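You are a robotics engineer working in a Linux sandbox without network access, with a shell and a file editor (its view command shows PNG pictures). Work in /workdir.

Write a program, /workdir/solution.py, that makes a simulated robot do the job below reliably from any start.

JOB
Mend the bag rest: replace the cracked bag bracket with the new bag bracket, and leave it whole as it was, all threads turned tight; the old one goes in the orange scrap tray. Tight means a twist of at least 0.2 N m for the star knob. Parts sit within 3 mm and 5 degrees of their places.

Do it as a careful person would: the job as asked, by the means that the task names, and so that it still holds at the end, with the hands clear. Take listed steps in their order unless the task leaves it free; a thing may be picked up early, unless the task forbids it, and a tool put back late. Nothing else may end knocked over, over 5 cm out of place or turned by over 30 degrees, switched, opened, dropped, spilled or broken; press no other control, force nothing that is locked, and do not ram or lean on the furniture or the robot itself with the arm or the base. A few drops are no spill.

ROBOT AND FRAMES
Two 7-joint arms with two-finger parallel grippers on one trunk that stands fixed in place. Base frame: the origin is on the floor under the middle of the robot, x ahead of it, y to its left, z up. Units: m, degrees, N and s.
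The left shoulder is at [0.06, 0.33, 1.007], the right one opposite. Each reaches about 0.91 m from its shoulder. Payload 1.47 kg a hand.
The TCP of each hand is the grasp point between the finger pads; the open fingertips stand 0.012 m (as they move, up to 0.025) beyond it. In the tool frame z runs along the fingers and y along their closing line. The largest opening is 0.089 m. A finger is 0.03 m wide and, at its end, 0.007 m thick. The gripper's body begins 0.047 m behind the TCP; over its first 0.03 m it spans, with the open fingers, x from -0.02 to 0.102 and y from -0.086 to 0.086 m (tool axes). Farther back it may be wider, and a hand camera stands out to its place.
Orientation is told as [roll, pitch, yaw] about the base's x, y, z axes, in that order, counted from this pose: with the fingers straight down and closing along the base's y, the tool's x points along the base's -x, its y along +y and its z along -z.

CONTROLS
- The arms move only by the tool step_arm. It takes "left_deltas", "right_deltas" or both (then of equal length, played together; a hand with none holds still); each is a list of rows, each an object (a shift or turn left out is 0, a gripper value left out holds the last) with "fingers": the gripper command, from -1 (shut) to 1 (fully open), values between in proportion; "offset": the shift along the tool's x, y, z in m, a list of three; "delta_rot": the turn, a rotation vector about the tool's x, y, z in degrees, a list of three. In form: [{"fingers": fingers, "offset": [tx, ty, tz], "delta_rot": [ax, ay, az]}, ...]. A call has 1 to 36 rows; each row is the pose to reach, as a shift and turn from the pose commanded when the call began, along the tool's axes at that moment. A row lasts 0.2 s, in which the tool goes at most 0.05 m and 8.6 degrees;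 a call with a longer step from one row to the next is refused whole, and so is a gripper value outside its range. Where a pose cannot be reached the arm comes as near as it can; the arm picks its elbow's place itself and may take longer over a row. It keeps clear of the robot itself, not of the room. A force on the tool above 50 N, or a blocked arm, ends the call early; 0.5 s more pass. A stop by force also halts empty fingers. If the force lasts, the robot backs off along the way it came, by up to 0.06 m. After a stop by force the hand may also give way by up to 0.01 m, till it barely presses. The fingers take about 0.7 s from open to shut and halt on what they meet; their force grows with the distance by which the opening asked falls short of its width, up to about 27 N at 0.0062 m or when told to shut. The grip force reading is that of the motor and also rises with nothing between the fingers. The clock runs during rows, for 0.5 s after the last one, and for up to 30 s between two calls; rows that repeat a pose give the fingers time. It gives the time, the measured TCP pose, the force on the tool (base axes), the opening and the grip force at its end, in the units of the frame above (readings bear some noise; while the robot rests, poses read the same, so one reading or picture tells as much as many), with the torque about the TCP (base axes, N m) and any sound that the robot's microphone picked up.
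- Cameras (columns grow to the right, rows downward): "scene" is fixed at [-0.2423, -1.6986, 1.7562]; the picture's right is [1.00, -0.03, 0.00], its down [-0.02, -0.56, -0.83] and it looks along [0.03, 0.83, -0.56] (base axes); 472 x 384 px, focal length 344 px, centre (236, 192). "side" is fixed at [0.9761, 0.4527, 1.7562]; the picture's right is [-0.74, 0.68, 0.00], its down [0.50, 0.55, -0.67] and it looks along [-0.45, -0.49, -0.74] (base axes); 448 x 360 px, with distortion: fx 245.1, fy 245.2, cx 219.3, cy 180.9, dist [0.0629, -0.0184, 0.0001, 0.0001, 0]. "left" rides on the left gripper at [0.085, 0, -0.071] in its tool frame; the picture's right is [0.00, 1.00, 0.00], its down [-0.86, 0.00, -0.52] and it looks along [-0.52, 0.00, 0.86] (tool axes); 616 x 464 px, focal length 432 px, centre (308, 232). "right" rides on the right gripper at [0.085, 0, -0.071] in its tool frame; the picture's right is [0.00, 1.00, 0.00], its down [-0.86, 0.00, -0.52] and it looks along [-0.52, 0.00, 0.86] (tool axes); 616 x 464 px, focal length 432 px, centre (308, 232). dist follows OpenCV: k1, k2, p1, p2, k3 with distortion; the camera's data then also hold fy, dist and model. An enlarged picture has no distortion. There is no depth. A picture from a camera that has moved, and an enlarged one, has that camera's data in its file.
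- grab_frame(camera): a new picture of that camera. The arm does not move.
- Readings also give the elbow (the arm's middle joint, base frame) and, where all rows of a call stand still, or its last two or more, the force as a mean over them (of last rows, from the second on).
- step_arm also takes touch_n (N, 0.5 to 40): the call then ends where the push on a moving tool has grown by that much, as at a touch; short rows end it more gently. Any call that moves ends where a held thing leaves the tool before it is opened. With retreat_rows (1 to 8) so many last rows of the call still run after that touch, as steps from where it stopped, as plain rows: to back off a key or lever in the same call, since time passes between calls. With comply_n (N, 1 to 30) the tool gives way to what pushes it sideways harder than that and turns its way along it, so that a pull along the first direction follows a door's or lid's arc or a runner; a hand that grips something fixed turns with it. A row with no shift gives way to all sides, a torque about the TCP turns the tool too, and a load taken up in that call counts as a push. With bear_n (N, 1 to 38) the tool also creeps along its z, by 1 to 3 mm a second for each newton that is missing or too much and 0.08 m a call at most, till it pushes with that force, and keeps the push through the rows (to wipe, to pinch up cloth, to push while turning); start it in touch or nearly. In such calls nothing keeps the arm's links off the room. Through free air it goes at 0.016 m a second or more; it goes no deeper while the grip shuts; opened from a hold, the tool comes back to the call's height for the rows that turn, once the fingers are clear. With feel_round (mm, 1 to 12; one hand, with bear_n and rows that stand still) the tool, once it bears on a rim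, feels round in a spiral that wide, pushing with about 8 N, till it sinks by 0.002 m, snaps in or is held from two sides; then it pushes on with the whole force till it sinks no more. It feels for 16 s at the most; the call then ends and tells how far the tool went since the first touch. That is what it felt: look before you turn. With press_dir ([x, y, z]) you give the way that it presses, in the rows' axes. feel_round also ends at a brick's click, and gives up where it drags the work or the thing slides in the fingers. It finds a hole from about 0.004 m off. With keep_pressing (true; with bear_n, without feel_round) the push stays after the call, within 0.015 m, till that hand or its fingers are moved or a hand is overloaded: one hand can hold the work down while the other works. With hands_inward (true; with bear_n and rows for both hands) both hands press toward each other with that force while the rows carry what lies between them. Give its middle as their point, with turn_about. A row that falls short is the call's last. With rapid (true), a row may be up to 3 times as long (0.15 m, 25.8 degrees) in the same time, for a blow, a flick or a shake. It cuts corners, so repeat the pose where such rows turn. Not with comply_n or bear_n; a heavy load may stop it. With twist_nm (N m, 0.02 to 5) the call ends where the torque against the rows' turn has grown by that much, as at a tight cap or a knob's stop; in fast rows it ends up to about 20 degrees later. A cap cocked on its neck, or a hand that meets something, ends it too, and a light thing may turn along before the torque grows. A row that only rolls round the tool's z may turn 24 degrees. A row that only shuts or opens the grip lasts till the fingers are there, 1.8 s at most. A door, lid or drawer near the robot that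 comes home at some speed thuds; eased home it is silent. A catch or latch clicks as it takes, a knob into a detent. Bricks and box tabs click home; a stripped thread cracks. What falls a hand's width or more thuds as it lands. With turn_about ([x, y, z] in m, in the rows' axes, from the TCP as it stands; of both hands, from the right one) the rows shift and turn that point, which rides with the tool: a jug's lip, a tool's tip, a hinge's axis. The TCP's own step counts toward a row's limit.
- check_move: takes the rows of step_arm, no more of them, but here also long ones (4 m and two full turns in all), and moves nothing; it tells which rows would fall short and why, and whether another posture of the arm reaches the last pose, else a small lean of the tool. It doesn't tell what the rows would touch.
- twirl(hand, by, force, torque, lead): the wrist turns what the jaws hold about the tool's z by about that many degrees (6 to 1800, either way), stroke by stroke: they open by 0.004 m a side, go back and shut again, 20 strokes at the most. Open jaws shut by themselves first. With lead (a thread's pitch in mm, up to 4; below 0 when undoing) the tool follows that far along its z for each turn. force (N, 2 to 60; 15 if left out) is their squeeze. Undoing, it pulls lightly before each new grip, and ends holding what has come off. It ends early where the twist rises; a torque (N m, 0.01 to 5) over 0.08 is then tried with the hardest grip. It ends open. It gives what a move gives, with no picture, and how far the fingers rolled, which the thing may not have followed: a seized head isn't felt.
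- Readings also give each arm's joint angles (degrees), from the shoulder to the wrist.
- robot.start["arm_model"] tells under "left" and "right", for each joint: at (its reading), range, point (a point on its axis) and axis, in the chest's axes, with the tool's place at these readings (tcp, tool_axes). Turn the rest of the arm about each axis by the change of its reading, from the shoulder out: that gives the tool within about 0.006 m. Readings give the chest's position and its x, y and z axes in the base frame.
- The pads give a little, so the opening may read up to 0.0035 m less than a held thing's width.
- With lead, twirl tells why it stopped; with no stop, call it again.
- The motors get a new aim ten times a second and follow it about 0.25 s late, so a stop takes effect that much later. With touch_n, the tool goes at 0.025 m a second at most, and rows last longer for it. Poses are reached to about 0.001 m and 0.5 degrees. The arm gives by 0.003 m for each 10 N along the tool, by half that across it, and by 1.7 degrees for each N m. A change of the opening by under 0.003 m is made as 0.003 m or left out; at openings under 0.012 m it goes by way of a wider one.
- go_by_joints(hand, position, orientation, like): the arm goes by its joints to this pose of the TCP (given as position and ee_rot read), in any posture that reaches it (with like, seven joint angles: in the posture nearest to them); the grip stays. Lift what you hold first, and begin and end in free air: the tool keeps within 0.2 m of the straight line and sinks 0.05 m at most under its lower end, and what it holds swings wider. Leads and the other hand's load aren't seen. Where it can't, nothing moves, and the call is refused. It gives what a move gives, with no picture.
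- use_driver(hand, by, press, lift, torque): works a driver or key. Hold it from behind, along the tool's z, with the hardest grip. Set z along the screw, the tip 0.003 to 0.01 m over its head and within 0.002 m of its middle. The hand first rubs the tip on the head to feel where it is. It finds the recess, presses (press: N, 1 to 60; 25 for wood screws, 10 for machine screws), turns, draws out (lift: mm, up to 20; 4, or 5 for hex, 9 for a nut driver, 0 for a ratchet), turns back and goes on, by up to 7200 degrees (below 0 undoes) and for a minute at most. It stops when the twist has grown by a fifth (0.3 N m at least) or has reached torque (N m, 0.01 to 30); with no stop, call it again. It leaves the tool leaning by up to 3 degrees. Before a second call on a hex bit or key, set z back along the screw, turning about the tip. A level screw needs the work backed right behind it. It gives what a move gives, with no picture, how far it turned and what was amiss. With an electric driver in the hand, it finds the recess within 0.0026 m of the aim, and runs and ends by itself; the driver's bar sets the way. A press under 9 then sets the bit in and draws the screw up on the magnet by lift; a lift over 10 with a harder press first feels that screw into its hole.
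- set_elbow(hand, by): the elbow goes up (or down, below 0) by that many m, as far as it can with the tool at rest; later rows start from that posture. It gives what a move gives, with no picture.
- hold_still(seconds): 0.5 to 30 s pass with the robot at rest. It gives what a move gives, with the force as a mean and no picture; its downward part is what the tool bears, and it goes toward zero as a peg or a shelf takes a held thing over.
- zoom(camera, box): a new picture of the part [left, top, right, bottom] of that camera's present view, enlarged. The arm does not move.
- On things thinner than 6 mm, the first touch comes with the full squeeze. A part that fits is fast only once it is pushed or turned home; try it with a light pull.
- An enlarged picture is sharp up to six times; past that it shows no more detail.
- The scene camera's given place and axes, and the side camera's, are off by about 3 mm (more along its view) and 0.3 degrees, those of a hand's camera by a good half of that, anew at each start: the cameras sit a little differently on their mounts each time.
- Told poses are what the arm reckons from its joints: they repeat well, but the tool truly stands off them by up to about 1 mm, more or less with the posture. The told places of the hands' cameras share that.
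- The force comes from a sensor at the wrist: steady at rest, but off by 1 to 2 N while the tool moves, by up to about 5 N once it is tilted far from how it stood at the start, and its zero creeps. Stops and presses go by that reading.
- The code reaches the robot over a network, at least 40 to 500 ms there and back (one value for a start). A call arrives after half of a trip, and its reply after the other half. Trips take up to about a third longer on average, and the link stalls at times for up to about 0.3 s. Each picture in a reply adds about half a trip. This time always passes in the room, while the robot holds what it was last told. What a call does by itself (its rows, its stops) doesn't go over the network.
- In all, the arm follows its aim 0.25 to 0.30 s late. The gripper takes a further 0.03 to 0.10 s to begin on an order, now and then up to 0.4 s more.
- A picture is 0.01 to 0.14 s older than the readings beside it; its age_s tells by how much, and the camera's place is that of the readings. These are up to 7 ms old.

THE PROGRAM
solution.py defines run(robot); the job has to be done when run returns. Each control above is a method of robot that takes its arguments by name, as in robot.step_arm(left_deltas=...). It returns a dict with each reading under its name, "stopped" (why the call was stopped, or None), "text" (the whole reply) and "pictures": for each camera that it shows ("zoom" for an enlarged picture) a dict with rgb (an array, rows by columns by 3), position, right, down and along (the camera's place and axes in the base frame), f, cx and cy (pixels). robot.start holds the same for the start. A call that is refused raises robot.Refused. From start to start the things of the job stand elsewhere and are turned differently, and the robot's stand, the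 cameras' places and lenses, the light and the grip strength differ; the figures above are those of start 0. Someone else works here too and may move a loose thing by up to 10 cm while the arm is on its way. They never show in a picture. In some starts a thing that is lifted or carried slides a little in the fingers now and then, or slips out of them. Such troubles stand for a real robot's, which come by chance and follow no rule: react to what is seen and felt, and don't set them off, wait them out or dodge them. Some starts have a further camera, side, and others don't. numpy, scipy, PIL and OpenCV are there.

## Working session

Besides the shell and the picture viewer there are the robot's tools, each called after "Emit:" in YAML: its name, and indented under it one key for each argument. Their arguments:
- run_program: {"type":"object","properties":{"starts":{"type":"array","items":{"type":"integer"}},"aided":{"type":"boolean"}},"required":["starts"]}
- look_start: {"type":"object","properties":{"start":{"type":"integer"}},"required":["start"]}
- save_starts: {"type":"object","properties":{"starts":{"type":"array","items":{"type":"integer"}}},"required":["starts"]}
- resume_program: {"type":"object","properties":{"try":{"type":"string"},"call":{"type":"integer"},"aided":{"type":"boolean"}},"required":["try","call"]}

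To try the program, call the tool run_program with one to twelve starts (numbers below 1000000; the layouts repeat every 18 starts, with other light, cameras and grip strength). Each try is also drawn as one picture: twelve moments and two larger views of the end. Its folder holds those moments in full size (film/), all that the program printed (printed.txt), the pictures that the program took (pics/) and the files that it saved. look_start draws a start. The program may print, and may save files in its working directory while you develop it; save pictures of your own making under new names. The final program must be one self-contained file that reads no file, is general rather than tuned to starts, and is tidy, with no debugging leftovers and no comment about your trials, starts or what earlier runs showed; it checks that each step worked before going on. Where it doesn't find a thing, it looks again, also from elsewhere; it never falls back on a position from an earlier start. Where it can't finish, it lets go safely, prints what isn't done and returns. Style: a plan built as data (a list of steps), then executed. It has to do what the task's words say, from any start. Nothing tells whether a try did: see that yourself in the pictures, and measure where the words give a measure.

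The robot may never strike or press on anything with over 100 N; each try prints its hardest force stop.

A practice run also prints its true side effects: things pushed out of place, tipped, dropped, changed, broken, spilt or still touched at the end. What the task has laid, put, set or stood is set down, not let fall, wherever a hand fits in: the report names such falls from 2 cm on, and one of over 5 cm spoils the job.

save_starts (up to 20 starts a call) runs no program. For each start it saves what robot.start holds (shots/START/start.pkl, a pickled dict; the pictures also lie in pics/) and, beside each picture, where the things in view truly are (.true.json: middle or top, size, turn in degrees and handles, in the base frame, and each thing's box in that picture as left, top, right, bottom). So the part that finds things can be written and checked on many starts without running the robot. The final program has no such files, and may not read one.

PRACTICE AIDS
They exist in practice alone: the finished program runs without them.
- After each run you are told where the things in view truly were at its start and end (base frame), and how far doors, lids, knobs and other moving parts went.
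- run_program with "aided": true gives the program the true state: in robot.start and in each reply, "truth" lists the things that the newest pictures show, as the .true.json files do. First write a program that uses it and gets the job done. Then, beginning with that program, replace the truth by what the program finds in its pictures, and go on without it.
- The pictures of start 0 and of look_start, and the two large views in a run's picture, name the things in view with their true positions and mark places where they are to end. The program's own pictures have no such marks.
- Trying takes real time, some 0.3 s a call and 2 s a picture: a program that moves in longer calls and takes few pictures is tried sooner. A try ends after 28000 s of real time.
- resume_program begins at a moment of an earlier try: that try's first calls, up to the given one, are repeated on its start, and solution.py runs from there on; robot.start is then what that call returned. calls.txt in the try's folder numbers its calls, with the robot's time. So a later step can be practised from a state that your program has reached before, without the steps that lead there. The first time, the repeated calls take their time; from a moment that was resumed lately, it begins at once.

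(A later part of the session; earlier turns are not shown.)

```bash
cd /workdir && cat dev/debug.py && cat dev/show.sh && ls runs | tail -30
```

```text
# ======== development logging (not part of the final program)
import pickle as _pk, time as _time, builtins as _bi, traceback as _tb
_LOG = open('debug.txt', 'w'); _N = [0, 0.0]; _TRUTH = {}; _META = []; _FITS = []
def _P(T): return 'None' if T is None else f"({T[0,3]:.4f},{T[1,3]:.4f},{T[2,3]:.4f} y{heading(T):.1f} t{tilt(T):.1f})"
def _log(*a): _bi.print(f"[{_N[0]} {_N[1]:.0f}s]", *a, file=_LOG, flush=True)
def print(*a): _bi.print(f"[{_N[0]} {_N[1]:.0f}s]", *a); _log('!!', *a)
_SHORT = {'new bag bracket': 'new', 'cracked bag bracket': 'old', 'clamp plate': 'plate', 'star knob': 'knob', 'orange scrap tray': 'tray'}
class _Proxy:
    def __init__(s, r): s._r = r; s.start = r.start; s.Refused = r.Refused
    def __getattr__(s, name):
        f = getattr(s._r, name)
        def call(**kw):
            _N[0] += 1
            r = f(**kw)
            _N[1] = r.get('t', _N[1])
            if name == 'grab_frame':
                t = r.get('truth')
                if t:
                    t = t['things'] if isinstance(t, dict) else t
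                    _TRUTH['now'] = t
                    _log('   truth', ' '.join(f"{_SHORT[x['name']]}({x['centre'][0]:.3f},{x['centre'][1]:.3f},{x['centre'][2]-(x['size'][2]/2 if x['tilt'] < 4 else 0):.3f} y{x['yaw']:.0f} t{x['tilt']})" for x in t if x['name'] in _SHORT))
            else:
                h = 'left' if ('left_deltas' in kw or kw.get('hand') == 'left') else 'right'
                if name == 'hold_still': h = _TRUTH.get('hand', h)
                _TRUTH['hand'] = h
                rows = kw.get(h + '_deltas', [])
                o = {k: v for k, v in kw.items() if not k.endswith('deltas') and k != 'press_dir'}
                extra = [l for l in r['text'].split('\n') if not l.startswith(('left_', 'right_', 'chest', 't:', 'truth', 'stopped', 'right joints', 'left joints'))]
                _log('     .', h[0], name[:4], len(rows), o or '', r[h + '_position'], r[h + '_ee_rot'], 'F', r[h + '_ft_force'], 'Tz', r[h + '_torque'][2], 'w', r[h + '_gripper_width'], 'g', round(r[h + '_grip_force']), 'j', ','.join(str(round(x)) for x in r[h + '_joint angles']), ('STOP ' + r['stopped'][:110]) if r['stopped'] else '', ' '.join(extra)[:200])
            return r
        return call
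_look = Hand.look
def _look2(self):
    v = _look(self); v.n = _N[0]
    _META.append(dict(n=_N[0], side=self.side, tool=self.pose, width=self.width, err=self.camera_error, held=self.held, load=self.load and self.load.name, truth=_TRUTH.get('now'), rest=self.rest))
    _pk.dump((_META, _FITS), open('meta.pkl', 'wb'))
    return v
Hand.look = _look2
_fit = fit_edges; _QUIET = [0]
def fit_edges(views, edges, pose, spread):
    r = _fit(views, edges, pose, spread)
    name = {id(KNOB.hole): 'HOLE', id(KNOB.edges): 'KNOB', id(PLATE.edges): 'PLATE', id(BRACKET.edges): 'BRACKET', id(TRAY.edges): 'TRAY'}[id(edges)]
    if not _QUIET[0]:
        _FITS.append((getattr(views[0], 'n', 0), name, pose, spread, r))
        d = inverse(pose) @ r[0]
        _log('   fit', name, _P(r[0]), f"m{r[1]:.2f} s{r[2]:.2f} d", np.round(d[:3, 3] * 1e3, 1), np.round(Rotation.from_matrix(d[:3, :3]).as_rotvec(degrees=True), 1))
    return r
_search = search_edges
def search_edges(views, part, poses, spread, count):
    _QUIET[0] = 1; t = _time.process_time(); r = _search(views, part, poses, spread, count); _QUIET[0] = 0
    _log('   search', len(views), len(poses), f"{_time.process_time()-t:.1f}s", [f"{_P(p)} m{m:.2f} s{s:.2f}" for p, m, s in r[:3]])
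    return r
_HUNTS = []
_fallen = Job.sight_fallen
def _fallen2(self, thing, views):
    b = self.bench
    h = dict(name=thing.name, ns=[v.n for v in views], rest=self.rest, poses={t.name: t.pose for t in self.things.values()}, ground=b.ground, corner=b.corner, front=b.front, truth=_TRUTH.get('now'))
    h['found'] = r = _fallen(self, thing, views)
    _HUNTS.append(h); _pk.dump(_HUNTS, open('hunts.pkl', 'wb'))
    return r
Job.sight_fallen = _fallen2
_DROPS = 0
_follow = Hand.follow; _DROPPED = {}; _RNG = []
def _follow2(self, poses, width=None, **o):
    if not _RNG: _RNG.append(np.random.default_rng(int(abs(self.robot.start['right_position'][0] * 1e4 + self.robot.start['left_position'][1] * 1e7))))
    if _DROPS and self.load is not None and not o and len(poses) > 6:
        key = self.load.name, _STEP[0]
        if _DROPPED.get(key, 0) < 1 and _RNG[0].random() < _DROPS:
            _DROPPED[key] = _DROPPED.get(key, 0) + 1
            k = min(len(poses) - 3, int(_RNG[0].exponential(3.5)) + 2)
            _log('INDUCED DROP', key, k, len(poses))
            self.play([(*np.split(change(self.aim, p), 2), None if i < k else self.width + 0.012) for i, p in enumerate(poses[:k + 2])])
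    return _follow(self, poses, width, **o)
Hand.follow = _follow2
_STEP = ['']
_crack = shows_crack
def shows_crack(view, pose):
    r = _crack(view, pose); _log('   crack', r); return r
def _trace(name):
    f = getattr(Job, name); static = isinstance(Job.__dict__[name], staticmethod)
    def show(x):
        if isinstance(x, np.ndarray) and x.shape == (4, 4): return _P(x)
        if isinstance(x, Thing): return x.name
        if isinstance(x, Hand): return x.side
        if isinstance(x, (float, np.floating)): return f"{x:.4f}"
        if isinstance(x, tuple): return '(' + ' '.join(map(show, x)) + ')'
        return str(x)[:30] if isinstance(x, (str, int, bool, np.bool_, type(None))) else '_'
    def g(*a, **k):
        r = f(*a, **k)
        _log(' <', name, *[show(x) for x in a[0 if static else 1:]], '->', show(r))
        if name == 'calibrate': _log('     rest', _P(a[1].rest), 'cam', np.round(a[1].camera_error * ([1e3] * 3 + [1] * 3), 2), len(a[2]))
        if name == 'map_bench': b = a[0].bench; _pk.dump((b.ground, b.heights(), b.corner, b.front), open('map.pkl', 'wb'))
        return r
    setattr(Job, name, staticmethod(g) if static else g)
for _n in ('sight', 'sight_fallen', 'leave', 'calibrate', 'knob_excess', 'choose_grip', 'pick_up', 'check_grip', 'carry', 'lower', 'set_down', 'slip_on', 'comes_free', 'unscrew', 'tighten', 'recover', 'map_bench'):
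    if _n in Job.__dict__: _trace(_n)
_attempt = attempt
def attempt(robot, what, action, *a):
    if what != 'let go safely': _STEP[0] = what
    _log('==', what); return _attempt(robot, what, action, *a)
_run = run
def run(robot):
    try: _run(_Proxy(robot))
    except Exception: print(_tb.format_exc()[-900:])
    _pk.dump((_META, _FITS), open('meta.pkl', 'wb'))
    print('cpu', round(_time.process_time()))
#!/bin/bash
awk -v a=$2 -v b=$3 '{n=substr($1,2)+0} n>=a&&n<=b' /workdir/runs/$1/debug.txt | grep -v "${5:-truth}" | sed 's/     \. /. /; s/stopped in row/row/; s/the force on the tool changed by as much as was asked.*/touch/' | cut -c1-${4:-200}
015_start17
015_start6
016_start0
017_start20
017_start21
017_start22
017_start26
017_start27
017_start32
017_start33
017_start35
018_start35
019_start32
020_start33
021_start35
021_start36
021_start37
021_start40
021_start41
021_start43
021_start46
021_start47
021_start48
021_start49
021_start52
021_start53
022_start36
022_start37
022_start40
022_start47
```

```bash
cd /workdir && for s in 36 37 40 47; do echo "=== $s"; cat runs/022_start$s/printed.txt | cut -c1-220; grep -n "INDUCED" runs/022_start$s/debug.txt; done
```

```text
=== 36
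[55 134s] Trouble (unscrew the first knob): the first knob left the fingers
[100 262s] Trouble (lift off the clamp plate): the clamp plate left the fingers
[127 344s] Trouble (lay the cracked bracket in the scrap tray): the cracked bracket left the fingers
[167 454s] Trouble (fit the new bracket): the new bracket left the fingers
[224 584s] Trouble (put the clamp plate back): the fingers met something on their way round the clamp plate
[247 654s] Trouble (put the clamp plate back): the fingers met something on their way round the clamp plate
[292 751s] Trouble (put the clamp plate back): the clamp plate left the fingers
[350 868s] Trouble (screw the first knob tight): the first knob left the fingers
[481 1231s] Trouble (screw the first knob tight): the first knob does not stay in one place
[593 1552s] Trouble (screw the first knob tight): the first knob does not stay in one place
[706 1873s] Trouble (screw the first knob tight): the first knob does not stay in one place
[818 2190s] Trouble (screw the first knob tight): the first knob does not stay in one place
[820 2196s] Not done: screw the first knob tight; screw the second knob tight
[822 2206s] cpu 392
95:[54 133s] INDUCED DROP ('first knob', 'unscrew the first knob') 3 10
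159:[99 260s] INDUCED DROP ('clamp plate', 'lift off the clamp plate') 7 12
196:[126 340s] INDUCED DROP ('cracked bracket', 'lay the cracked bracket in the scrap tray') 8 17
259:[166 452s] INDUCED DROP ('new bracket', 'fit the new bracket') 6 15
445:[291 750s] INDUCED DROP ('clamp plate', 'put the clamp plate back') 2 13
538:[349 866s] INDUCED DROP ('first knob', 'screw the first knob tight') 6 11
=== 37
[44 114s] Trouble (unscrew the first knob): the first knob left the fingers
[94 220s] Trouble (unscrew the first knob): the first knob is not to be seen
[144 322s] Trouble (unscrew the first knob): the first knob is not to be seen
[193 424s] Trouble (unscrew the first knob): the first knob is not to be seen
[242 525s] Trouble (unscrew the first knob): the first knob is not to be seen
[244 527s] Not done: unscrew the first knob; unscrew the second knob; lift off the clamp plate; lay the cracked bracket in the scrap tray; fit the new bracket; put the clamp plate back; screw the first knob tight; screw 
[246 531s] cpu 38
83:[43 111s] INDUCED DROP ('first knob', 'unscrew the first knob') 5 11
=== 40
[81 231s] Trouble (unscrew the second knob): the second knob left the fingers
[117 310s] Trouble (lift off the clamp plate): the clamp plate left the fingers
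[136 373s] Trouble (lift off the clamp plate): the fingers shut to 0.000 m, not on the clamp plate
[156 440s] Trouble (lift off the clamp plate): the fingers met something on their way round the clamp plate
[175 506s] Trouble (lift off the clamp plate): the fingers met something on their way round the clamp plate
[213 613s] Trouble (fit the new bracket): the new bracket left the fingers
[273 802s] Trouble (put the clamp plate back): the fingers met something on their way round the clamp plate
[293 864s] Trouble (put the clamp plate back): the fingers met something on their way round the clamp plate
[312 927s] Trouble (put the clamp plate back): the fingers shut to 0.000 m, not on the clamp plate
[330 988s] Trouble (put the clamp plate back): the fingers met something on their way round the clamp plate
[348 1047s] Trouble (put the clamp plate back): the fingers met something on their way round the clamp plate
[352 1054s] Not done: put the clamp plate back; screw the first knob tight; screw the second knob tight
[353 1059s] cpu 285
130:[80 230s] INDUCED DROP ('second knob', 'unscrew the second knob') 2 16
185:[116 308s] INDUCED DROP ('clamp plate', 'lift off the clamp plate') 3 18
326:[212 610s] INDUCED DROP ('new bracket', 'fit the new bracket') 6 10
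=== 47
[18 42s] Trouble (measure the rest): the right hand did not arrive (out of reach)
[70 193s] Trouble (unscrew the first knob): the first knob left the fingers
[119 311s] Trouble (unscrew the first knob): the first knob is not to be seen
[167 428s] Trouble (unscrew the first knob): the first knob is not to be seen
[215 546s] Trouble (unscrew the first knob): the first knob is not to be seen
[263 663s] Trouble (unscrew the first knob): the first knob is not to be seen
[265 667s] Not done: unscrew the first knob; unscrew the second knob; lift off the clamp plate; lay the cracked bracket in the scrap tray; fit the new bracket; put the clamp plate back; screw the first knob tight; screw 
[267 671s] cpu 39
132:[69 191s] INDUCED DROP ('first knob', 'unscrew the first knob') 3 10
```

```bash
cd /workdir && dev/show.sh 022_start47 1 24 230 xx; ls runs/022_start47
```

```text
[1 1s] . l set_ 0 {'hand': 'left', 'by': 0.3} [0.4446, 0.1288, 1.0565] [0.0, 0.1, 0.1] F [0.2, 0.0, 0.0] Tz 0.0 w 0.0889 g 0 j 53,-10,-23,112,-4,77,-149  left hand out of reach, approached as far as the arm can: row 1
[2 4s] . l step 9  [0.5449, 0.0895, 1.1101] [0.0, 0.1, 0.1] F [0.0, -0.2, -0.2] Tz 0.0 w 0.0889 g 0 j 47,16,-26,75,7,91,-158  
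[3 4s]    truth new(0.646,-0.316,0.740 y141 t0) plate(0.680,-0.075,0.798 y-90 t0) knob(0.680,-0.041,0.806 y-90 t0) knob(0.680,-0.109,0.806 y-90 t0) old(0.680,-0.075,0.782 y-90 t0) tray(0.728,0.161,0.740 y-2 t0)
[3 4s]    search 1 142472 3.8s ['(0.4786,0.3208,0.7426 y88.3 t0.0) m0.64 s0.19', '(0.4792,0.3317,0.7426 y87.3 t0.0) m0.64 s0.18', '(0.4804,-0.1589,0.7426 y91.8 t0.0) m0.53 s0.19']
[3 4s]    crack None
[3 4s]    crack None
[3 4s]    crack None
[3 4s]    crack False
[3 4s]    crack None
[3 4s]    crack None
[3 4s]  < sight new bracket _ -> None
[3 4s]    search 1 1748 0.4s ['(0.7238,0.1607,0.7426 y-2.2 t0.0) m0.66 s1.00', '(0.7239,0.1607,0.7426 y-2.2 t0.0) m0.66 s1.00', '(0.7238,0.1607,0.7426 y-2.2 t0.0) m0.66 s1.00']
[3 4s]  < sight scrap tray _ -> (0.7238,0.1607,0.7426 y-2.2 t0.0)
[4 11s] . r set_ 0 {'hand': 'right', 'by': 0.3} [0.4777, -0.2896, 1.0141] [0.0, -0.1, 0.0] F [-0.1, 0.0, 0.1] Tz 0.01 w 0.0889 g 0 j 32,-12,-24,121,-5,70,-170  right hand out of reach, approached as far as the arm can: row 1
[5 14s] . r step 9  [0.5445, -0.2499, 1.1095] [0.0, 0.0, 0.0] F [0.0, 0.0, -0.3] Tz 0.01 w 0.0889 g 0 j 32,4,-24,90,1,87,-172  
[6 14s]    truth new(0.646,-0.316,0.740 y141 t0) plate(0.680,-0.075,0.798 y-90 t0) knob(0.680,-0.041,0.806 y-90 t0) knob(0.680,-0.109,0.806 y-90 t0) old(0.680,-0.075,0.782 y-90 t0) tray(0.728,0.161,0.740 y-2 t0)
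[6 14s]    search 1 141284 3.3s ['(0.6454,-0.3154,0.7426 y141.4 t0.0) m0.63 s1.00', '(0.6454,-0.3154,0.7426 y141.4 t0.0) m0.63 s1.00', '(0.6454,-0.3154,0.7426 y141.4 t0.0) m0.63 s1.00']
[6 14s]    crack False
[6 14s]  < sight new bracket _ -> (0.6454,-0.3154,0.7426 y141.4 t0.0)
[6 14s]  < map_bench -> None
[6 14s] == measure the rest
[7 22s] . l step 16  [0.42, 0.3502, 1.05] [-0.2, -0.2, 33.3] F [0.2, -0.1, 0.0] Tz -0.01 w 0.0889 g 0 j 37,-28,-32,126,-15,79,-136  
[8 24s] . r set_ 0 {'hand': 'right', 'by': 0.3} [0.5442, -0.2501, 1.1095] [0.0, -0.1, 0.0] F [0.3, -0.3, 0.0] Tz 0.0 w 0.0889 g 0 j 32,4,-24,90,1,87,-172  right hand out of reach, approached as far as the arm can: row 1
[9 28s] . r step 17  [0.6778, -0.0748, 0.8907] [0.1, 0.4, -22.7] F [0.0, 0.2, 0.1] Tz 0.01 w 0.0889 g 0 j 34,46,-19,64,15,72,-142  
[10 28s]    truth new(0.646,-0.316,0.740 y141 t0) plate(0.680,-0.075,0.798 y-90 t0) knob(0.680,-0.041,0.806 y-90 t0) knob(0.680,-0.109,0.806 y-90 t0) old(0.680,-0.075,0.782 y-90 t0) tray(0.728,0.161,0.740 y-2 t0)
[10 28s]    fit HOLE (0.6777,-0.1072,0.8086 y0.0 t0.0) m0.85 s1.00 d [-0.  -0.2  0. ] [0. 0. 0.]
[10 28s]    fit HOLE (0.6779,-0.0410,0.8086 y0.0 t0.0) m0.83 s1.00 d [0.1 0.1 0. ] [0. 0. 0.]
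[11 31s] . r step 4  [0.6775, -0.0745, 0.8912] [-0.2, -0.1, -112.7] F [0.3, 0.0, 0.5] Tz 0.01 w 0.0889 g 0 j 41,49,-34,63,26,74,-57  
[12 31s]    truth new(0.646,-0.316,0.740 y141 t0) plate(0.680,-0.075,0.798 y-90 t0) knob(0.680,-0.041,0.806 y-90 t0) knob(0.680,-0.109,0.806 y-90 t0) old(0.680,-0.075,0.782 y-90 t0) tray(0.728,0.161,0.740 y-2 t0)
[12 31s]    fit HOLE (0.6803,-0.1051,0.8086 y0.0 t0.0) m0.85 s1.00 d [-0.1  0.   0. ] [0. 0. 0.]
[12 31s]    fit HOLE (0.6803,-0.0386,0.8086 y0.0 t0.0) m0.85 s1.00 d [0.2 0.2 0. ] [0. 0. 0.]
[13 33s] . r step 4  [0.6778, -0.0747, 0.891] [-0.1, -0.1, 157.2] F [0.3, 0.3, 0.6] Tz 0.01 w 0.0889 g 0 j 47,53,-46,63,37,77,29  
[14 33s]    truth new(0.646,-0.316,0.740 y141 t0) plate(0.680,-0.075,0.798 y-90 t0) knob(0.680,-0.041,0.806 y-90 t0) knob(0.680,-0.109,0.806 y-90 t0) old(0.680,-0.075,0.782 y-90 t0) tray(0.728,0.161,0.740 y-2 t0)
[14 33s]    fit HOLE (0.6827,-0.0410,0.8086 y0.0 t0.0) m0.86 s1.00 d [-0.   0.1  0. ] [0. 0. 0.]
[14 33s]    fit HOLE (0.6826,-0.1073,0.8086 y0.0 t0.0) m0.85 s1.00 d [ 0.  -0.2  0. ] [0. 0. 0.]
[15 36s] . r step 4  [0.6776, -0.0747, 0.8908] [0.0, 0.0, 67.5] F [0.1, 0.1, 0.0] Tz 0.0 w 0.0889 g 0 j 52,59,-59,62,48,82,115  
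[16 36s]    truth new(0.646,-0.316,0.740 y141 t0) plate(0.680,-0.075,0.798 y-90 t0) knob(0.680,-0.041,0.806 y-90 t0) knob(0.680,-0.109,0.806 y-90 t0) old(0.680,-0.075,0.782 y-90 t0) tray(0.728,0.161,0.740 y-2 t0)
[16 36s]    fit HOLE (0.6801,-0.0432,0.8086 y0.0 t0.0) m0.83 s1.00 d [ 0.  -0.5  0. ] [0. 0. 0.]
[16 36s]    fit HOLE (0.6801,-0.1095,0.8086 y0.0 t0.0) m0.84 s1.00 d [-0.1 -0.3  0. ] [0. 0. 0.]
[16 36s]  < calibrate right _ 0.0050 -> None
[16 36s]      rest (0.6803,-0.0741,0.7396 y90.0 t0.0) cam [ 0.84  0.31 -0.29  0.01  0.01 -0.01] 8
[17 38s] . r set_ 0 {'hand': 'right', 'by': 0.3} [0.6759, -0.0668, 0.8944] [-0.2, -0.3, 68.2] F [0.0, 2.9, 2.0] Tz 0.02 w 0.0889 g 0 j 38,47,-26,64,20,73,126  right hand out of reach, approached as far as the arm can: row 1
[18 42s] . r step 7  [0.6812, -0.1166, 0.8599] [0.4, 0.4, 63.9] F [0.3, 0.0, 0.0] Tz 0.01 w 0.0 g 20 j 36,47,-27,71,21,68,124  
[18 42s] !! Trouble (measure the rest): the right hand did not arrive (out of reach)
[18 42s] == let go safely
[19 43s] . r hold 0 {'seconds': 0.5} [0.6813, -0.1166, 0.86] [0.4, 0.4, 63.9] F [0.3, 0.0, 0.1] Tz 0.01 w 0.0 g 21 j 36,47,-27,71,21,68,124  
[20 44s] . r hold 0 {'seconds': 0.5} [0.6813, -0.1166, 0.86] [0.4, 0.4, 63.9] F [0.3, 0.0, 0.3] Tz 0.01 w 0.0 g 21 j 36,47,-27,71,21,68,124  
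[21 46s] . r step 1  [0.6813, -0.1166, 0.86] [0.4, 0.4, 63.9] F [0.2, 0.0, 0.1] Tz 0.01 w 0.0359 g 0 j 36,47,-27,71,21,68,124  
[22 49s] . r step 9 {'touch_n': 10} [0.6817, -0.1167, 0.9001] [0.4, 0.4, 63.9] F [0.3, -0.1, 0.3] Tz 0.01 w 0.0359 g 0 j 36,45,-28,67,20,73,125  
[22 49s]  < recover -> None
[22 49s] == measure the rest
[23 55s] . r step 25  [0.6795, -0.0903, 0.8943] [0.1, 0.0, -130.1] F [-0.1, 0.4, -0.4] Tz 0.01 w 0.0889 g 0 j 19,44,3,66,-2,70,-28  
[24 60s] . r step 17  [0.6782, -0.0744, 0.8903] [0.3, -0.1, -22.4] F [0.3, 0.0, 0.3] Tz 0.02 w 0.0889 g 0 j 9,46,22,65,-17,72,-127  
calls.txt
debug.txt
film
film.png
hunts.pkl
map.pkl
meta.pkl
pics
printed.txt
solution.py
```

```bash
cd /workdir && dev/show.sh 022_start40 112 200 260 xx | cut -c1-330
```

```text
[112 302s] . r step 1  [0.6789, -0.0754, 0.835] [0.2, 0.0, -90.2] F [0.0, -0.1, 0.1] Tz 0.0 w 0.0437 g 0 j 10,49,19,69,-16,65,-59  
[113 303s] . r step 3 {'touch_n': 4} [0.6794, -0.0761, 0.824] [0.1, -0.1, -90.2] F [0.0, 0.0, 0.1] Tz 0.01 w 0.0437 g 0 j 10,50,19,69,-16,63,-59  
[114 304s] . r step 1  [0.6793, -0.076, 0.8245] [0.2, -0.1, -90.2] F [0.1, -0.1, 0.2] Tz 0.0 w 0.0437 g 0 j 10,50,19,69,-16,63,-59  
[115 306s] . r step 1  [0.6793, -0.0761, 0.8245] [0.1, -0.1, -90.2] F [0.3, -0.2, 0.4] Tz 0.01 w 0.0239 g 28 j 10,50,19,69,-16,63,-59  
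[116 308s] . r step 6 {'touch_n': 12} [0.6792, -0.0761, 0.8527] [0.2, 0.0, -90.2] F [-0.1, -0.1, -0.5] Tz 0.0 w 0.0239 g 28 j 10,48,20,68,-16,67,-60  
[116 308s]  < pick_up clamp plate bench -> right
[116 308s] INDUCED DROP ('clamp plate', 'lift off the clamp plate') 3 18
[117 310s] . r step 5  [0.6682, -0.126, 0.8773] [0.0, -0.1, -111.1] F [0.0, 0.3, 0.4] Tz 0.0 w 0.0359 g 0 j 7,40,16,77,-12,65,-44  
[117 310s] !! Trouble (lift off the clamp plate): the clamp plate left the fingers
[117 310s] == let go safely
[118 311s] . r hold 0 {'seconds': 0.5} [0.6685, -0.1263, 0.8777] [0.1, -0.1, -111.0] F [0.1, -0.2, 0.0] Tz 0.01 w 0.0359 g 0 j 7,40,16,77,-12,65,-44  
[119 312s] . r hold 0 {'seconds': 0.5} [0.6685, -0.1263, 0.8777] [0.1, -0.1, -111.0] F [0.1, -0.1, 0.1] Tz 0.0 w 0.0359 g 0 j 7,40,16,77,-12,65,-44  
[119 312s]  < recover -> None
[119 312s] == lift off the clamp plate
[120 317s] . r step 18  [0.6293, -0.1172, 0.9585] [0.0, 0.0, -11.4] F [-0.1, -0.1, 0.2] Tz 0.0 w 0.0889 g 0 j -6,32,36,80,-19,74,-137  
[121 317s]    truth new(0.576,-0.070,0.740 y100 t0) plate(0.620,-0.089,0.744 y-90 t180) knob(0.732,-0.254,0.740 y-149 t0) knob(0.622,-0.225,0.740 y-163 t0) old(0.679,-0.075,0.782 y-90 t0) tray(0.662,0.114,0.740 y5 t0)
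[122 322s] . r step 18  [0.6829, -0.0884, 0.9585] [-0.2, 0.0, -111.5] F [-0.1, -0.3, -0.1] Tz 0.01 w 0.0889 g 0 j 13,45,16,54,-12,82,-42  
[123 322s]    truth new(0.576,-0.070,0.740 y100 t0) plate(0.620,-0.089,0.744 y-90 t180) knob(0.732,-0.254,0.740 y-149 t0) knob(0.622,-0.225,0.740 y-163 t0) old(0.679,-0.075,0.782 y-90 t0) tray(0.662,0.114,0.740 y5 t0)
[124 327s] . r step 18  [0.7026, -0.1471, 0.9578] [-0.1, -0.1, 148.8] F [0.0, -0.1, 0.2] Tz 0.0 w 0.0889 g 0 j 16,44,-1,55,1,81,47  
[125 327s]    truth new(0.576,-0.070,0.740 y100 t0) plate(0.620,-0.089,0.744 y-90 t180) knob(0.732,-0.254,0.740 y-149 t0) knob(0.622,-0.225,0.740 y-163 t0) old(0.679,-0.075,0.782 y-90 t0) tray(0.662,0.114,0.740 y5 t0)
[126 332s] . r step 18  [0.6424, -0.1561, 0.9583] [-0.1, 0.0, 48.7] F [0.1, 0.0, 0.1] Tz 0.0 w 0.0889 g 0 j 30,29,-18,81,9,72,143  
[127 332s]    truth new(0.576,-0.070,0.740 y100 t0) plate(0.620,-0.089,0.744 y-90 t180) knob(0.732,-0.254,0.740 y-149 t0) knob(0.622,-0.225,0.740 y-163 t0) old(0.679,-0.075,0.782 y-90 t0) tray(0.662,0.114,0.740 y5 t0)
[127 332s]    search 4 191841 12.7s ['(0.6204,-0.0927,0.7581 y89.6 t71.3) m0.45 s1.00', '(0.5984,-0.0765,0.7623 y103.8 t116.5) m0.43 s1.00', '(0.5988,-0.0686,0.7656 y100.6 t116.3) m0.43 s1.00']
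[127 332s]  < sight_fallen clamp plate _ -> (0.6204,-0.0927,0.7581 y89.6 t71.3)
[127 332s]  < choose_grip clamp plate bench -> (right (0.0000,0.0294,0.0040 y-0.0 t90.0))
[128 362s] . r step 26  [0.6034, -0.1055, 0.8762] [14.6, -1.2, -140.0] F [-0.1, 0.1, 0.3] Tz 0.01 w 0.0283 g 0 j 21,26,7,98,-22,55,0  
[129 365s] . r step 9  [0.5927, -0.0912, 0.8517] [18.7, -1.2, -90.4] F [-0.1, -0.5, 0.1] Tz 0.04 w 0.0283 g 0 j 12,21,15,115,-29,31,-42  
[130 366s] . r step 3  [0.6115, -0.0912, 0.7964] [18.7, -1.3, -90.5] F [-0.1, 0.0, 0.2] Tz 0.03 w 0.0283 g 0 j 14,30,11,112,-34,26,-38  
[131 367s] . r step 1  [0.6114, -0.0917, 0.7966] [18.7, -1.2, -90.5] F [0.0, -0.2, 0.0] Tz 0.02 w 0.0283 g 0 j 14,30,11,112,-34,26,-38  
[132 369s] . r step 3 {'touch_n': 4} [0.615, -0.0926, 0.7878] [18.7, -1.2, -90.5] F [0.0, -0.1, 0.4] Tz 0.02 w 0.0283 g 0 j 14,32,10,111,-34,25,-38  
[133 370s] . r step 1  [0.6149, -0.0927, 0.7879] [18.7, -1.2, -90.5] F [0.0, -0.1, 0.3] Tz 0.02 w 0.0283 g 0 j 14,32,10,111,-34,25,-38  
[134 371s] . r step 1  [0.6142, -0.092, 0.7865] [18.7, -1.3, -90.5] F [-0.1, -0.1, 0.0] Tz 0.02 w 0.0283 g 0 j 14,32,10,111,-34,25,-38  
[135 372s] . r step 1  [0.6143, -0.0921, 0.7867] [18.7, -1.2, -90.5] F [0.0, -0.2, 0.1] Tz 0.02 w 0.0283 g 0 j 14,32,10,111,-34,25,-38  
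[136 373s] . r step 1  [0.6143, -0.0918, 0.7879] [18.7, -1.2, -90.5] F [0.0, -0.2, 0.1] Tz 0.02 w 0.0 g 22 j 14,32,10,111,-34,25,-38  
[136 373s] !! Trouble (lift off the clamp plate): the fingers shut to 0.000 m, not on the clamp plate
[136 373s] == let go safely
[137 374s] . r hold 0 {'seconds': 0.5} [0.6144, -0.0919, 0.7879] [18.7, -1.2, -90.5] F [0.0, -0.2, 0.0] Tz 0.02 w 0.0 g 23 j 14,32,10,111,-34,25,-38  
[138 376s] . r hold 0 {'seconds': 0.5} [0.6144, -0.0918, 0.7879] [18.7, -1.2, -90.5] F [0.0, -0.2, 0.1] Tz 0.03 w 0.0 g 23 j 14,32,10,111,-34,25,-38  
[139 377s] . r step 1  [0.6144, -0.092, 0.787] [18.7, -1.2, -90.5] F [0.0, -0.2, 0.3] Tz 0.02 w 0.0359 g 0 j 14,32,10,111,-34,25,-38  
[140 380s] . r step 8 {'touch_n': 10} [0.6142, -0.0921, 0.8273] [18.7, -1.2, -90.5] F [0.2, -0.3, 0.2] Tz 0.02 w 0.0359 g 0 j 12,27,13,111,-31,29,-41  
[140 380s]  < recover -> None
[140 380s] == lift off the clamp plate
[141 384s] . r step 16  [0.5809, -0.0885, 0.959] [0.1, 0.0, -6.9] F [0.1, 0.0, 0.0] Tz 0.01 w 0.0889 g 0 j -8,26,41,91,-18,70,-137  
[142 384s]    truth new(0.576,-0.070,0.740 y100 t0) plate(0.620,-0.089,0.744 y-90 t180) knob(0.732,-0.254,0.740 y-149 t0) knob(0.622,-0.225,0.740 y-163 t0) old(0.679,-0.075,0.782 y-90 t0) tray(0.662,0.114,0.740 y5 t0)
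[143 386s] . r set_ 0 {'hand': 'right', 'by': 0.3} [0.581, -0.0886, 0.959] [0.1, 0.0, -6.9] F [0.0, -0.1, 0.0] Tz 0.01 w 0.0889 g 0 j 0,23,30,92,-12,69,-141  right hand out of reach, approached as far as the arm can: row 1
[144 390s] . r step 18  [0.6322, -0.0542, 0.9579] [-0.2, 0.1, -106.9] F [0.0, -0.2, 0.0] Tz 0.01 w 0.0889 g 0 j 17,35,13,71,-7,75,-44  
[145 390s]    truth new(0.576,-0.070,0.740 y100 t0) plate(0.620,-0.089,0.744 y-90 t180) knob(0.732,-0.254,0.740 y-149 t0) knob(0.622,-0.225,0.740 y-163 t0) old(0.679,-0.075,0.782 y-90 t0) tray(0.662,0.114,0.740 y5 t0)
[146 395s] . r step 18  [0.656, -0.1107, 0.9579] [0.0, 0.0, 152.8] F [0.1, 0.0, 0.2] Tz 0.01 w 0.0889 g 0 j 23,34,-4,71,3,75,46  
[147 395s]    truth new(0.576,-0.070,0.740 y100 t0) plate(0.620,-0.089,0.744 y-90 t180) knob(0.732,-0.254,0.740 y-149 t0) knob(0.622,-0.225,0.740 y-163 t0) old(0.679,-0.075,0.782 y-90 t0) tray(0.662,0.114,0.740 y5 t0)
[148 400s] . r step 18  [0.5959, -0.1246, 0.9581] [0.1, -0.1, 52.9] F [0.3, -0.3, 0.2] Tz 0.02 w 0.0889 g 0 j 39,22,-22,92,9,68,142  
[149 400s]    truth new(0.576,-0.070,0.740 y100 t0) plate(0.620,-0.089,0.744 y-90 t180) knob(0.732,-0.254,0.740 y-149 t0) knob(0.622,-0.225,0.740 y-163 t0) old(0.679,-0.075,0.782 y-90 t0) tray(0.662,0.114,0.740 y5 t0)
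[149 400s]    search 4 207776 13.0s ['(0.6191,-0.0896,0.7476 y89.7 t170.5) m0.71 s1.00', '(0.6181,-0.0903,0.7564 y89.3 t59.9) m0.43 s1.00', '(0.5976,-0.0739,0.7677 y101.0 t106.5) m0.38 s1.00']
[149 400s]  < sight_fallen clamp plate _ -> (0.6191,-0.0896,0.7476 y89.7 t170.5)
[149 400s]  < choose_grip clamp plate bench -> (right (-0.0208,0.0000,-0.0246 y-0.0 t0.0))
[150 432s] . r step 26  [0.6023, -0.1113, 0.8662] [7.5, -0.9, -139.2] F [0.1, 0.0, 0.5] Tz 0.0 w 0.0445 g 0 j 22,27,3,98,-11,54,-10  
[151 434s] . r step 9  [0.6037, -0.1079, 0.8399] [9.2, -1.2, -90.2] F [-0.1, -0.1, 0.3] Tz 0.01 w 0.0445 g 0 j 13,26,12,107,-15,40,-56  
[152 436s] . r step 3  [0.6143, -0.1099, 0.7838] [9.2, -1.2, -90.3] F [0.8, -0.6, 2.6] Tz 0.03 w 0.0445 g 0 j 13,34,10,106,-18,34,-54  
[153 437s] . r step 1  [0.614, -0.1099, 0.7836] [9.3, -1.1, -90.3] F [0.3, -0.9, 3.3] Tz 0.02 w 0.0445 g 0 j 13,33,10,106,-18,34,-54  
[154 438s] . r step 1  [0.614, -0.1099, 0.7836] [9.3, -1.1, -90.3] F [0.2, -1.0, 3.3] Tz 0.02 w 0.0445 g 0 j 13,33,10,106,-18,34,-54  
[155 439s] . r step 1  [0.6138, -0.11, 0.7834] [9.2, -1.1, -90.3] F [-0.6, -1.3, 5.0] Tz 0.03 w 0.0445 g 1 j 13,33,10,106,-18,34,-54  
[156 440s] . r step 3 {'touch_n': 4} [0.6141, -0.1092, 0.7838] [9.3, -1.0, -90.2] F [0.6, 0.1, 1.7] Tz -0.01 w 0.0439 g 0 j 13,33,10,106,-18,34,-54 STOP row 3 (right hand): touch
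[156 440s] !! Trouble (lift off the clamp plate): the fingers met something on their way round the clamp plate
[156 440s] == let go safely
[157 442s] . r hold 0 {'seconds': 0.5} [0.6129, -0.1096, 0.7839] [9.6, -1.2, -90.3] F [0.4, 0.9, 2.8] Tz -0.02 w 0.0445 g 0 j 14,33,10,106,-18,34,-54  
[158 443s] . r hold 0 {'seconds': 0.5} [0.6129, -0.1096, 0.7839] [9.5, -1.2, -90.3] F [0.4, 0.9, 2.8] Tz -0.02 w 0.0445 g 0 j 14,33,10,106,-18,34,-54  
[159 444s] . r step 1  [0.6128, -0.1099, 0.7834] [9.5, -1.2, -90.3] F [0.2, -0.9, 2.0] Tz 0.03 w 0.0543 g 0 j 14,33,10,106,-18,34,-54  
[160 447s] . r step 8 {'touch_n': 10} [0.6114, -0.1098, 0.8227] [9.6, -1.2, -90.3] F [0.1, -0.2, 0.0] Tz 0.02 w 0.0543 g 0 j 13,29,11,106,-17,38,-55  
[160 447s]  < recover -> None
[160 447s] == lift off the clamp plate
[161 451s] . r step 16  [0.5782, -0.0843, 0.9576] [-0.2, -0.2, -6.8] F [0.3, 0.0, 0.3] Tz 0.01 w 0.0889 g 0 j -1,23,32,92,-13,69,-139  
[162 451s]    truth new(0.573,-0.069,0.740 y98 t0) plate(0.622,-0.089,0.744 y-89 t180) knob(0.732,-0.254,0.740 y-149 t0) knob(0.622,-0.225,0.740 y-163 t0) old(0.679,-0.075,0.782 y-90 t0) tray(0.662,0.114,0.740 y5 t0)
[163 456s] . r step 18  [0.6301, -0.0511, 0.9579] [-0.1, -0.1, -106.7] F [0.3, -0.2, -0.1] Tz 0.01 w 0.0889 g 0 j 16,35,15,71,-9,75,-43  
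[164 456s]    truth new(0.573,-0.069,0.740 y98 t0) plate(0.622,-0.089,0.744 y-89 t180) knob(0.732,-0.254,0.740 y-149 t0) knob(0.622,-0.225,0.740 y-163 t0) old(0.679,-0.075,0.782 y-90 t0) tray(0.662,0.114,0.740 y5 t0)
[165 460s] . r step 18  [0.6538, -0.1071, 0.9585] [0.2, 0.1, 153.3] F [0.2, -0.3, 0.0] Tz 0.02 w 0.0889 g 0 j 22,34,-3,71,1,75,46  
[166 460s]    truth new(0.573,-0.069,0.740 y98 t0) plate(0.622,-0.089,0.744 y-89 t180) knob(0.732,-0.254,0.740 y-149 t0) knob(0.622,-0.225,0.740 y-163 t0) old(0.679,-0.075,0.782 y-90 t0) tray(0.662,0.114,0.740 y5 t0)
[167 465s] . r step 18  [0.5944, -0.1216, 0.9577] [-0.1, -0.2, 53.4] F [0.2, -0.1, 0.0] Tz 0.02 w 0.0889 g 0 j 36,21,-18,92,7,68,143  
[168 465s]    truth new(0.573,-0.069,0.740 y98 t0) plate(0.622,-0.089,0.744 y-89 t180) knob(0.732,-0.254,0.740 y-149 t0) knob(0.622,-0.225,0.740 y-163 t0) old(0.679,-0.075,0.782 y-90 t0) tray(0.662,0.114,0.740 y5 t0)
[168 465s]    search 4 210689 13.1s ['(0.6202,-0.0895,0.7477 y91.3 t171.5) m0.69 s1.00', '(0.6192,-0.0902,0.7562 y91.2 t60.0) m0.41 s1.00', '(0.5971,-0.0900,0.7452 y97.8 t71.5) m0.40 s1.00']
[168 465s]  < sight_fallen clamp plate _ -> (0.6202,-0.0895,0.7477 y91.3 t171.5)
[168 465s]  < choose_grip clamp plate bench -> (right (-0.0208,0.0000,-0.0245 y-0.0 t0.0))
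[169 498s] . r step 26  [0.6037, -0.1113, 0.8667] [6.6, -0.8, -137.8] F [0.1, -0.1, 0.5] Tz 0.02 w 0.0437 g 0 j 18,27,7,98,-12,54,-11  
[170 500s] . r step 9  [0.6066, -0.1086, 0.8398] [8.4, -1.1, -88.8] F [0.2, -0.3, 0.1] Tz 0.02 w 0.0437 g 0 j 9,27,16,106,-17,42,-57  
[171 502s] . r step 3  [0.6164, -0.1104, 0.7836] [8.4, -1.1, -88.8] F [-0.6, -0.9, 3.2] Tz 0.05 w 0.0437 g 0 j 10,34,13,104,-20,36,-55  
[172 503s] . r step 1  [0.6164, -0.1105, 0.7836] [8.4, -1.0, -88.8] F [-0.7, -1.1, 3.2] Tz 0.05 w 0.0437 g 0 j 10,34,13,104,-20,36,-55  
[173 504s] . r step 1  [0.6165, -0.1102, 0.7836] [8.5, -1.0, -88.8] F [0.1, -1.2, 3.9] Tz 0.06 w 0.0437 g 0 j 10,34,13,104,-20,36,-55  
[174 505s] . r step 1  [0.6165, -0.1102, 0.7836] [8.6, -1.0, -88.8] F [-0.5, -1.4, 5.2] Tz 0.05 w 0.0437 g 0 j 10,34,13,104,-20,36,-55  
[175 506s] . r step 3 {'touch_n': 4} [0.6165, -0.1105, 0.7836] [8.4, -1.0, -88.8] F [0.6, -0.7, 1.4] Tz 0.02 w 0.0437 g 0 j 10,34,13,104,-20,36,-55 STOP row 3 (right hand): touch
[175 506s] !! Trouble (lift off the clamp plate): the fingers met something on their way round the clamp plate
[175 506s] == let go safely
[176 507s] . r hold 0 {'seconds': 0.5} [0.6148, -0.1096, 0.7836] [8.4, -1.1, -88.8] F [0.3, -0.3, 0.0] Tz 0.02 w 0.0437 g 0 j 10,34,13,105,-20,36,-55  
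[177 509s] . r hold 0 {'seconds': 0.5} [0.615, -0.1098, 0.7836] [8.4, -1.1, -88.8] F [0.2, -0.4, 0.1] Tz 0.04 w 0.0437 g 0 j 10,34,13,105,-20,36,-55  
[178 510s] . r step 1  [0.615, -0.1097, 0.7836] [8.4, -1.1, -88.8] F [0.2, -0.5, 0.0] Tz 0.03 w 0.0536 g 0 j 10,34,13,105,-20,36,-55  
[179 512s] . r step 9 {'touch_n': 10} [0.6135, -0.1089, 0.8234] [8.5, -1.1, -88.8] F [0.2, -0.2, -0.1] Tz 0.02 w 0.0536 g 0 j 9,30,15,104,-18,40,-56  
[179 512s]  < recover -> None
[179 512s] == lift off the clamp plate
[180 517s] . r step 16  [0.5791, -0.0846, 0.9574] [-0.1, -0.3, -6.7] F [0.2, -0.1, 0.1] Tz 0.01 w 0.0884 g 0 j -4,24,35,92,-15,69,-138  
[181 517s]    truth new(0.575,-0.067,0.740 y99 t0) plate(0.622,-0.089,0.744 y-89 t180) knob(0.732,-0.254,0.740 y-149 t0) knob(0.622,-0.225,0.740 y-163 t0) old(0.679,-0.075,0.782 y-90 t0) tray(0.662,0.114,0.740 y5 t0)
[182 522s] . r step 18  [0.6307, -0.0507, 0.9577] [0.0, 0.1, -106.6] F [0.3, -0.2, 0.0] Tz 0.02 w 0.0884 g 0 j 14,35,17,71,-10,75,-42  
[183 522s]    truth new(0.575,-0.067,0.740 y99 t0) plate(0.622,-0.089,0.744 y-89 t180) knob(0.732,-0.254,0.740 y-149 t0) knob(0.622,-0.225,0.740 y-163 t0) old(0.679,-0.075,0.782 y-90 t0) tray(0.662,0.114,0.740 y5 t0)
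[184 526s] . r step 18  [0.6551, -0.1076, 0.958] [-0.2, -0.1, 153.3] F [0.5, -0.3, -0.1] Tz 0.01 w 0.0884 g 0 j 21,34,0,71,0,75,47  
[185 526s]    truth new(0.575,-0.067,0.740 y99 t0) plate(0.622,-0.089,0.744 y-89 t180) knob(0.732,-0.254,0.740 y-149 t0) knob(0.622,-0.225,0.740 y-163 t0) old(0.679,-0.075,0.782 y-90 t0) tray(0.662,0.114,0.740 y5 t0)
[186 531s] . r step 18  [0.5955, -0.1216, 0.9583] [-0.1, -0.1, 53.1] F [0.4, -0.4, -0.1] Tz 0.02 w 0.0884 g 0 j 34,21,-16,92,6,68,144  
[187 531s]    truth new(0.575,-0.067,0.740 y99 t0) plate(0.622,-0.089,0.744 y-89 t180) knob(0.732,-0.254,0.740 y-149 t0) knob(0.622,-0.225,0.740 y-163 t0) old(0.679,-0.075,0.782 y-90 t0) tray(0.662,0.114,0.740 y5 t0)
[187 531s]    search 4 209703 14.1s ['(0.6210,-0.0897,0.7396 y91.4 t3.4) m0.70 s1.00', '(0.5980,-0.0835,0.7679 y99.1 t107.5) m0.39 s1.00', '(0.5922,-0.0458,0.7459 y99.1 t75.8) m0.37 s1.00']
[187 531s]  < sight_fallen clamp plate _ -> (0.6210,-0.0897,0.7396 y91.4 t3.4)
[187 531s] == lay the cracked bracket in the scrap tray
[187 531s]  < choose_grip cracked bracket tray -> (right (0.0000,0.0000,0.0329 y-0.0 t160.0))
[188 563s] . r step 26  [0.6598, -0.1087, 0.9097] [0.3, 15.3, -138.8] F [0.3, -0.3, 0.0] Tz 0.04 w 0.0556 g 0 j 7,26,14,97,-1,43,-22  
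[189 566s] . r step 9  [0.6789, -0.1057, 0.895] [0.0, 20.0, -90.1] F [0.2, -1.0, -0.5] Tz 0.03 w 0.0556 g 0 j -6,40,28,80,2,58,-76  
[190 568s] . r step 2  [0.6788, -0.0938, 0.8625] [0.1, 20.0, -90.1] F [0.4, -1.1, -0.5] Tz 0.05 w 0.0556 g 0 j -4,43,27,81,2,54,-75  
[191 571s] . r step 14 {'touch_n': 4} [0.6786, -0.0753, 0.8127] [0.0, 20.0, -90.1] F [0.4, -1.1, -0.5] Tz 0.04 w 0.0556 g 0 j -2,48,26,82,0,48,-74  
[192 572s] . r step 1  [0.6793, -0.0763, 0.8132] [0.1, 20.0, -90.2] F [0.3, -1.1, -0.5] Tz 0.03 w 0.0556 g 0 j -2,48,26,81,0,48,-74  
[193 574s] . r step 1  [0.6793, -0.0763, 0.8131] [0.1, 20.0, -90.1] F [0.7, -0.8, -0.6] Tz 0.05 w 0.0359 g 28 j -2,48,26,82,0,48,-74  
[194 577s] . r step 9 {'touch_n': 12} [0.6792, -0.0764, 0.8576] [0.1, 20.0, -90.1] F [0.3, -1.1, -1.6] Tz 0.03 w 0.0359 g 27 j -2,44,27,80,1,53,-74  
[194 577s]  < pick_up cracked bracket tray -> right
[195 581s] . r step 16  [0.6605, 0.1135, 0.8175] [0.2, 19.9, -174.6] F [0.1, -0.7, -1.1] Tz 0.05 w 0.0359 g 28 j 45,55,-10,66,-5,43,38  
[195 581s]  < carry right tray -> (0.6616,0.1129,0.7423 y5.2 t0.1)
[196 581s]    truth new(0.575,-0.067,0.740 y99 t0) plate(0.622,-0.089,0.744 y-89 t180) knob(0.732,-0.254,0.740 y-149 t0) knob(0.622,-0.225,0.740 y-163 t0) old(0.661,0.113,0.786 y-175 t0) tray(0.662,0.114,0.740 y5 t0)
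[196 581s]    fit BRACKET (0.6604,0.1123,0.7838 y5.3 t1.2) m0.67 s0.38 d [-0.5 -1.  -0.9] [-0.   1.  -0.1]
[196 581s]    fit BRACKET (0.6604,0.1123,0.7837 y5.3 t1.2) m0.67 s0.38 d [-0.5 -1.  -1. ] [-0.   1.1 -0.1]
[196 581s]  < check_grip right -> True
[197 581s]    truth new(0.575,-0.067,0.740 y99 t0) plate(0.622,-0.089,0.744 y-89 t180) knob(0.732,-0.254,0.740 y-149 t0) knob(0.622,-0.225,0.740 y-163 t0) old(0.661,0.113,0.786 y-175 t0) tray(0.662,0.114,0.740 y5 t0)
[197 581s]    fit TRAY (0.6629,0.1129,0.7383 y5.2 t0.0) m0.76 s0.25 d [ 1.2 -0.   0. ] [0.  0.  0.1]
[198 584s] . r step 1  [0.662, 0.1133, 0.81] [0.1, 21.1, -174.7] F [0.1, -0.8, -1.2] Tz 0.06 w 0.0359 g 28 j 46,55,-10,67,-5,41,39  
[199 588s] . r step 23 {'touch_n': 3} [0.662, 0.1142, 0.7761] [0.1, 20.9, -174.6] F [0.1, -0.7, 0.0] Tz 0.06 w 0.0359 g 28 j 45,58,-10,67,-5,38,40 STOP row 19 (right hand): touch
[200 590s] . r hold 0 {'seconds': 0.5} [0.662, 0.1142, 0.7762] [0.1, 20.9, -174.7] F [0.1, -0.9, -0.2] Tz 0.07 w 0.0359 g 27 j 45,58,-10,67,-5,38,40  
[200 590s]  < lower right (0.6629,0.1130,0.7423 y5.2 t0.1) -> 0.0001
```

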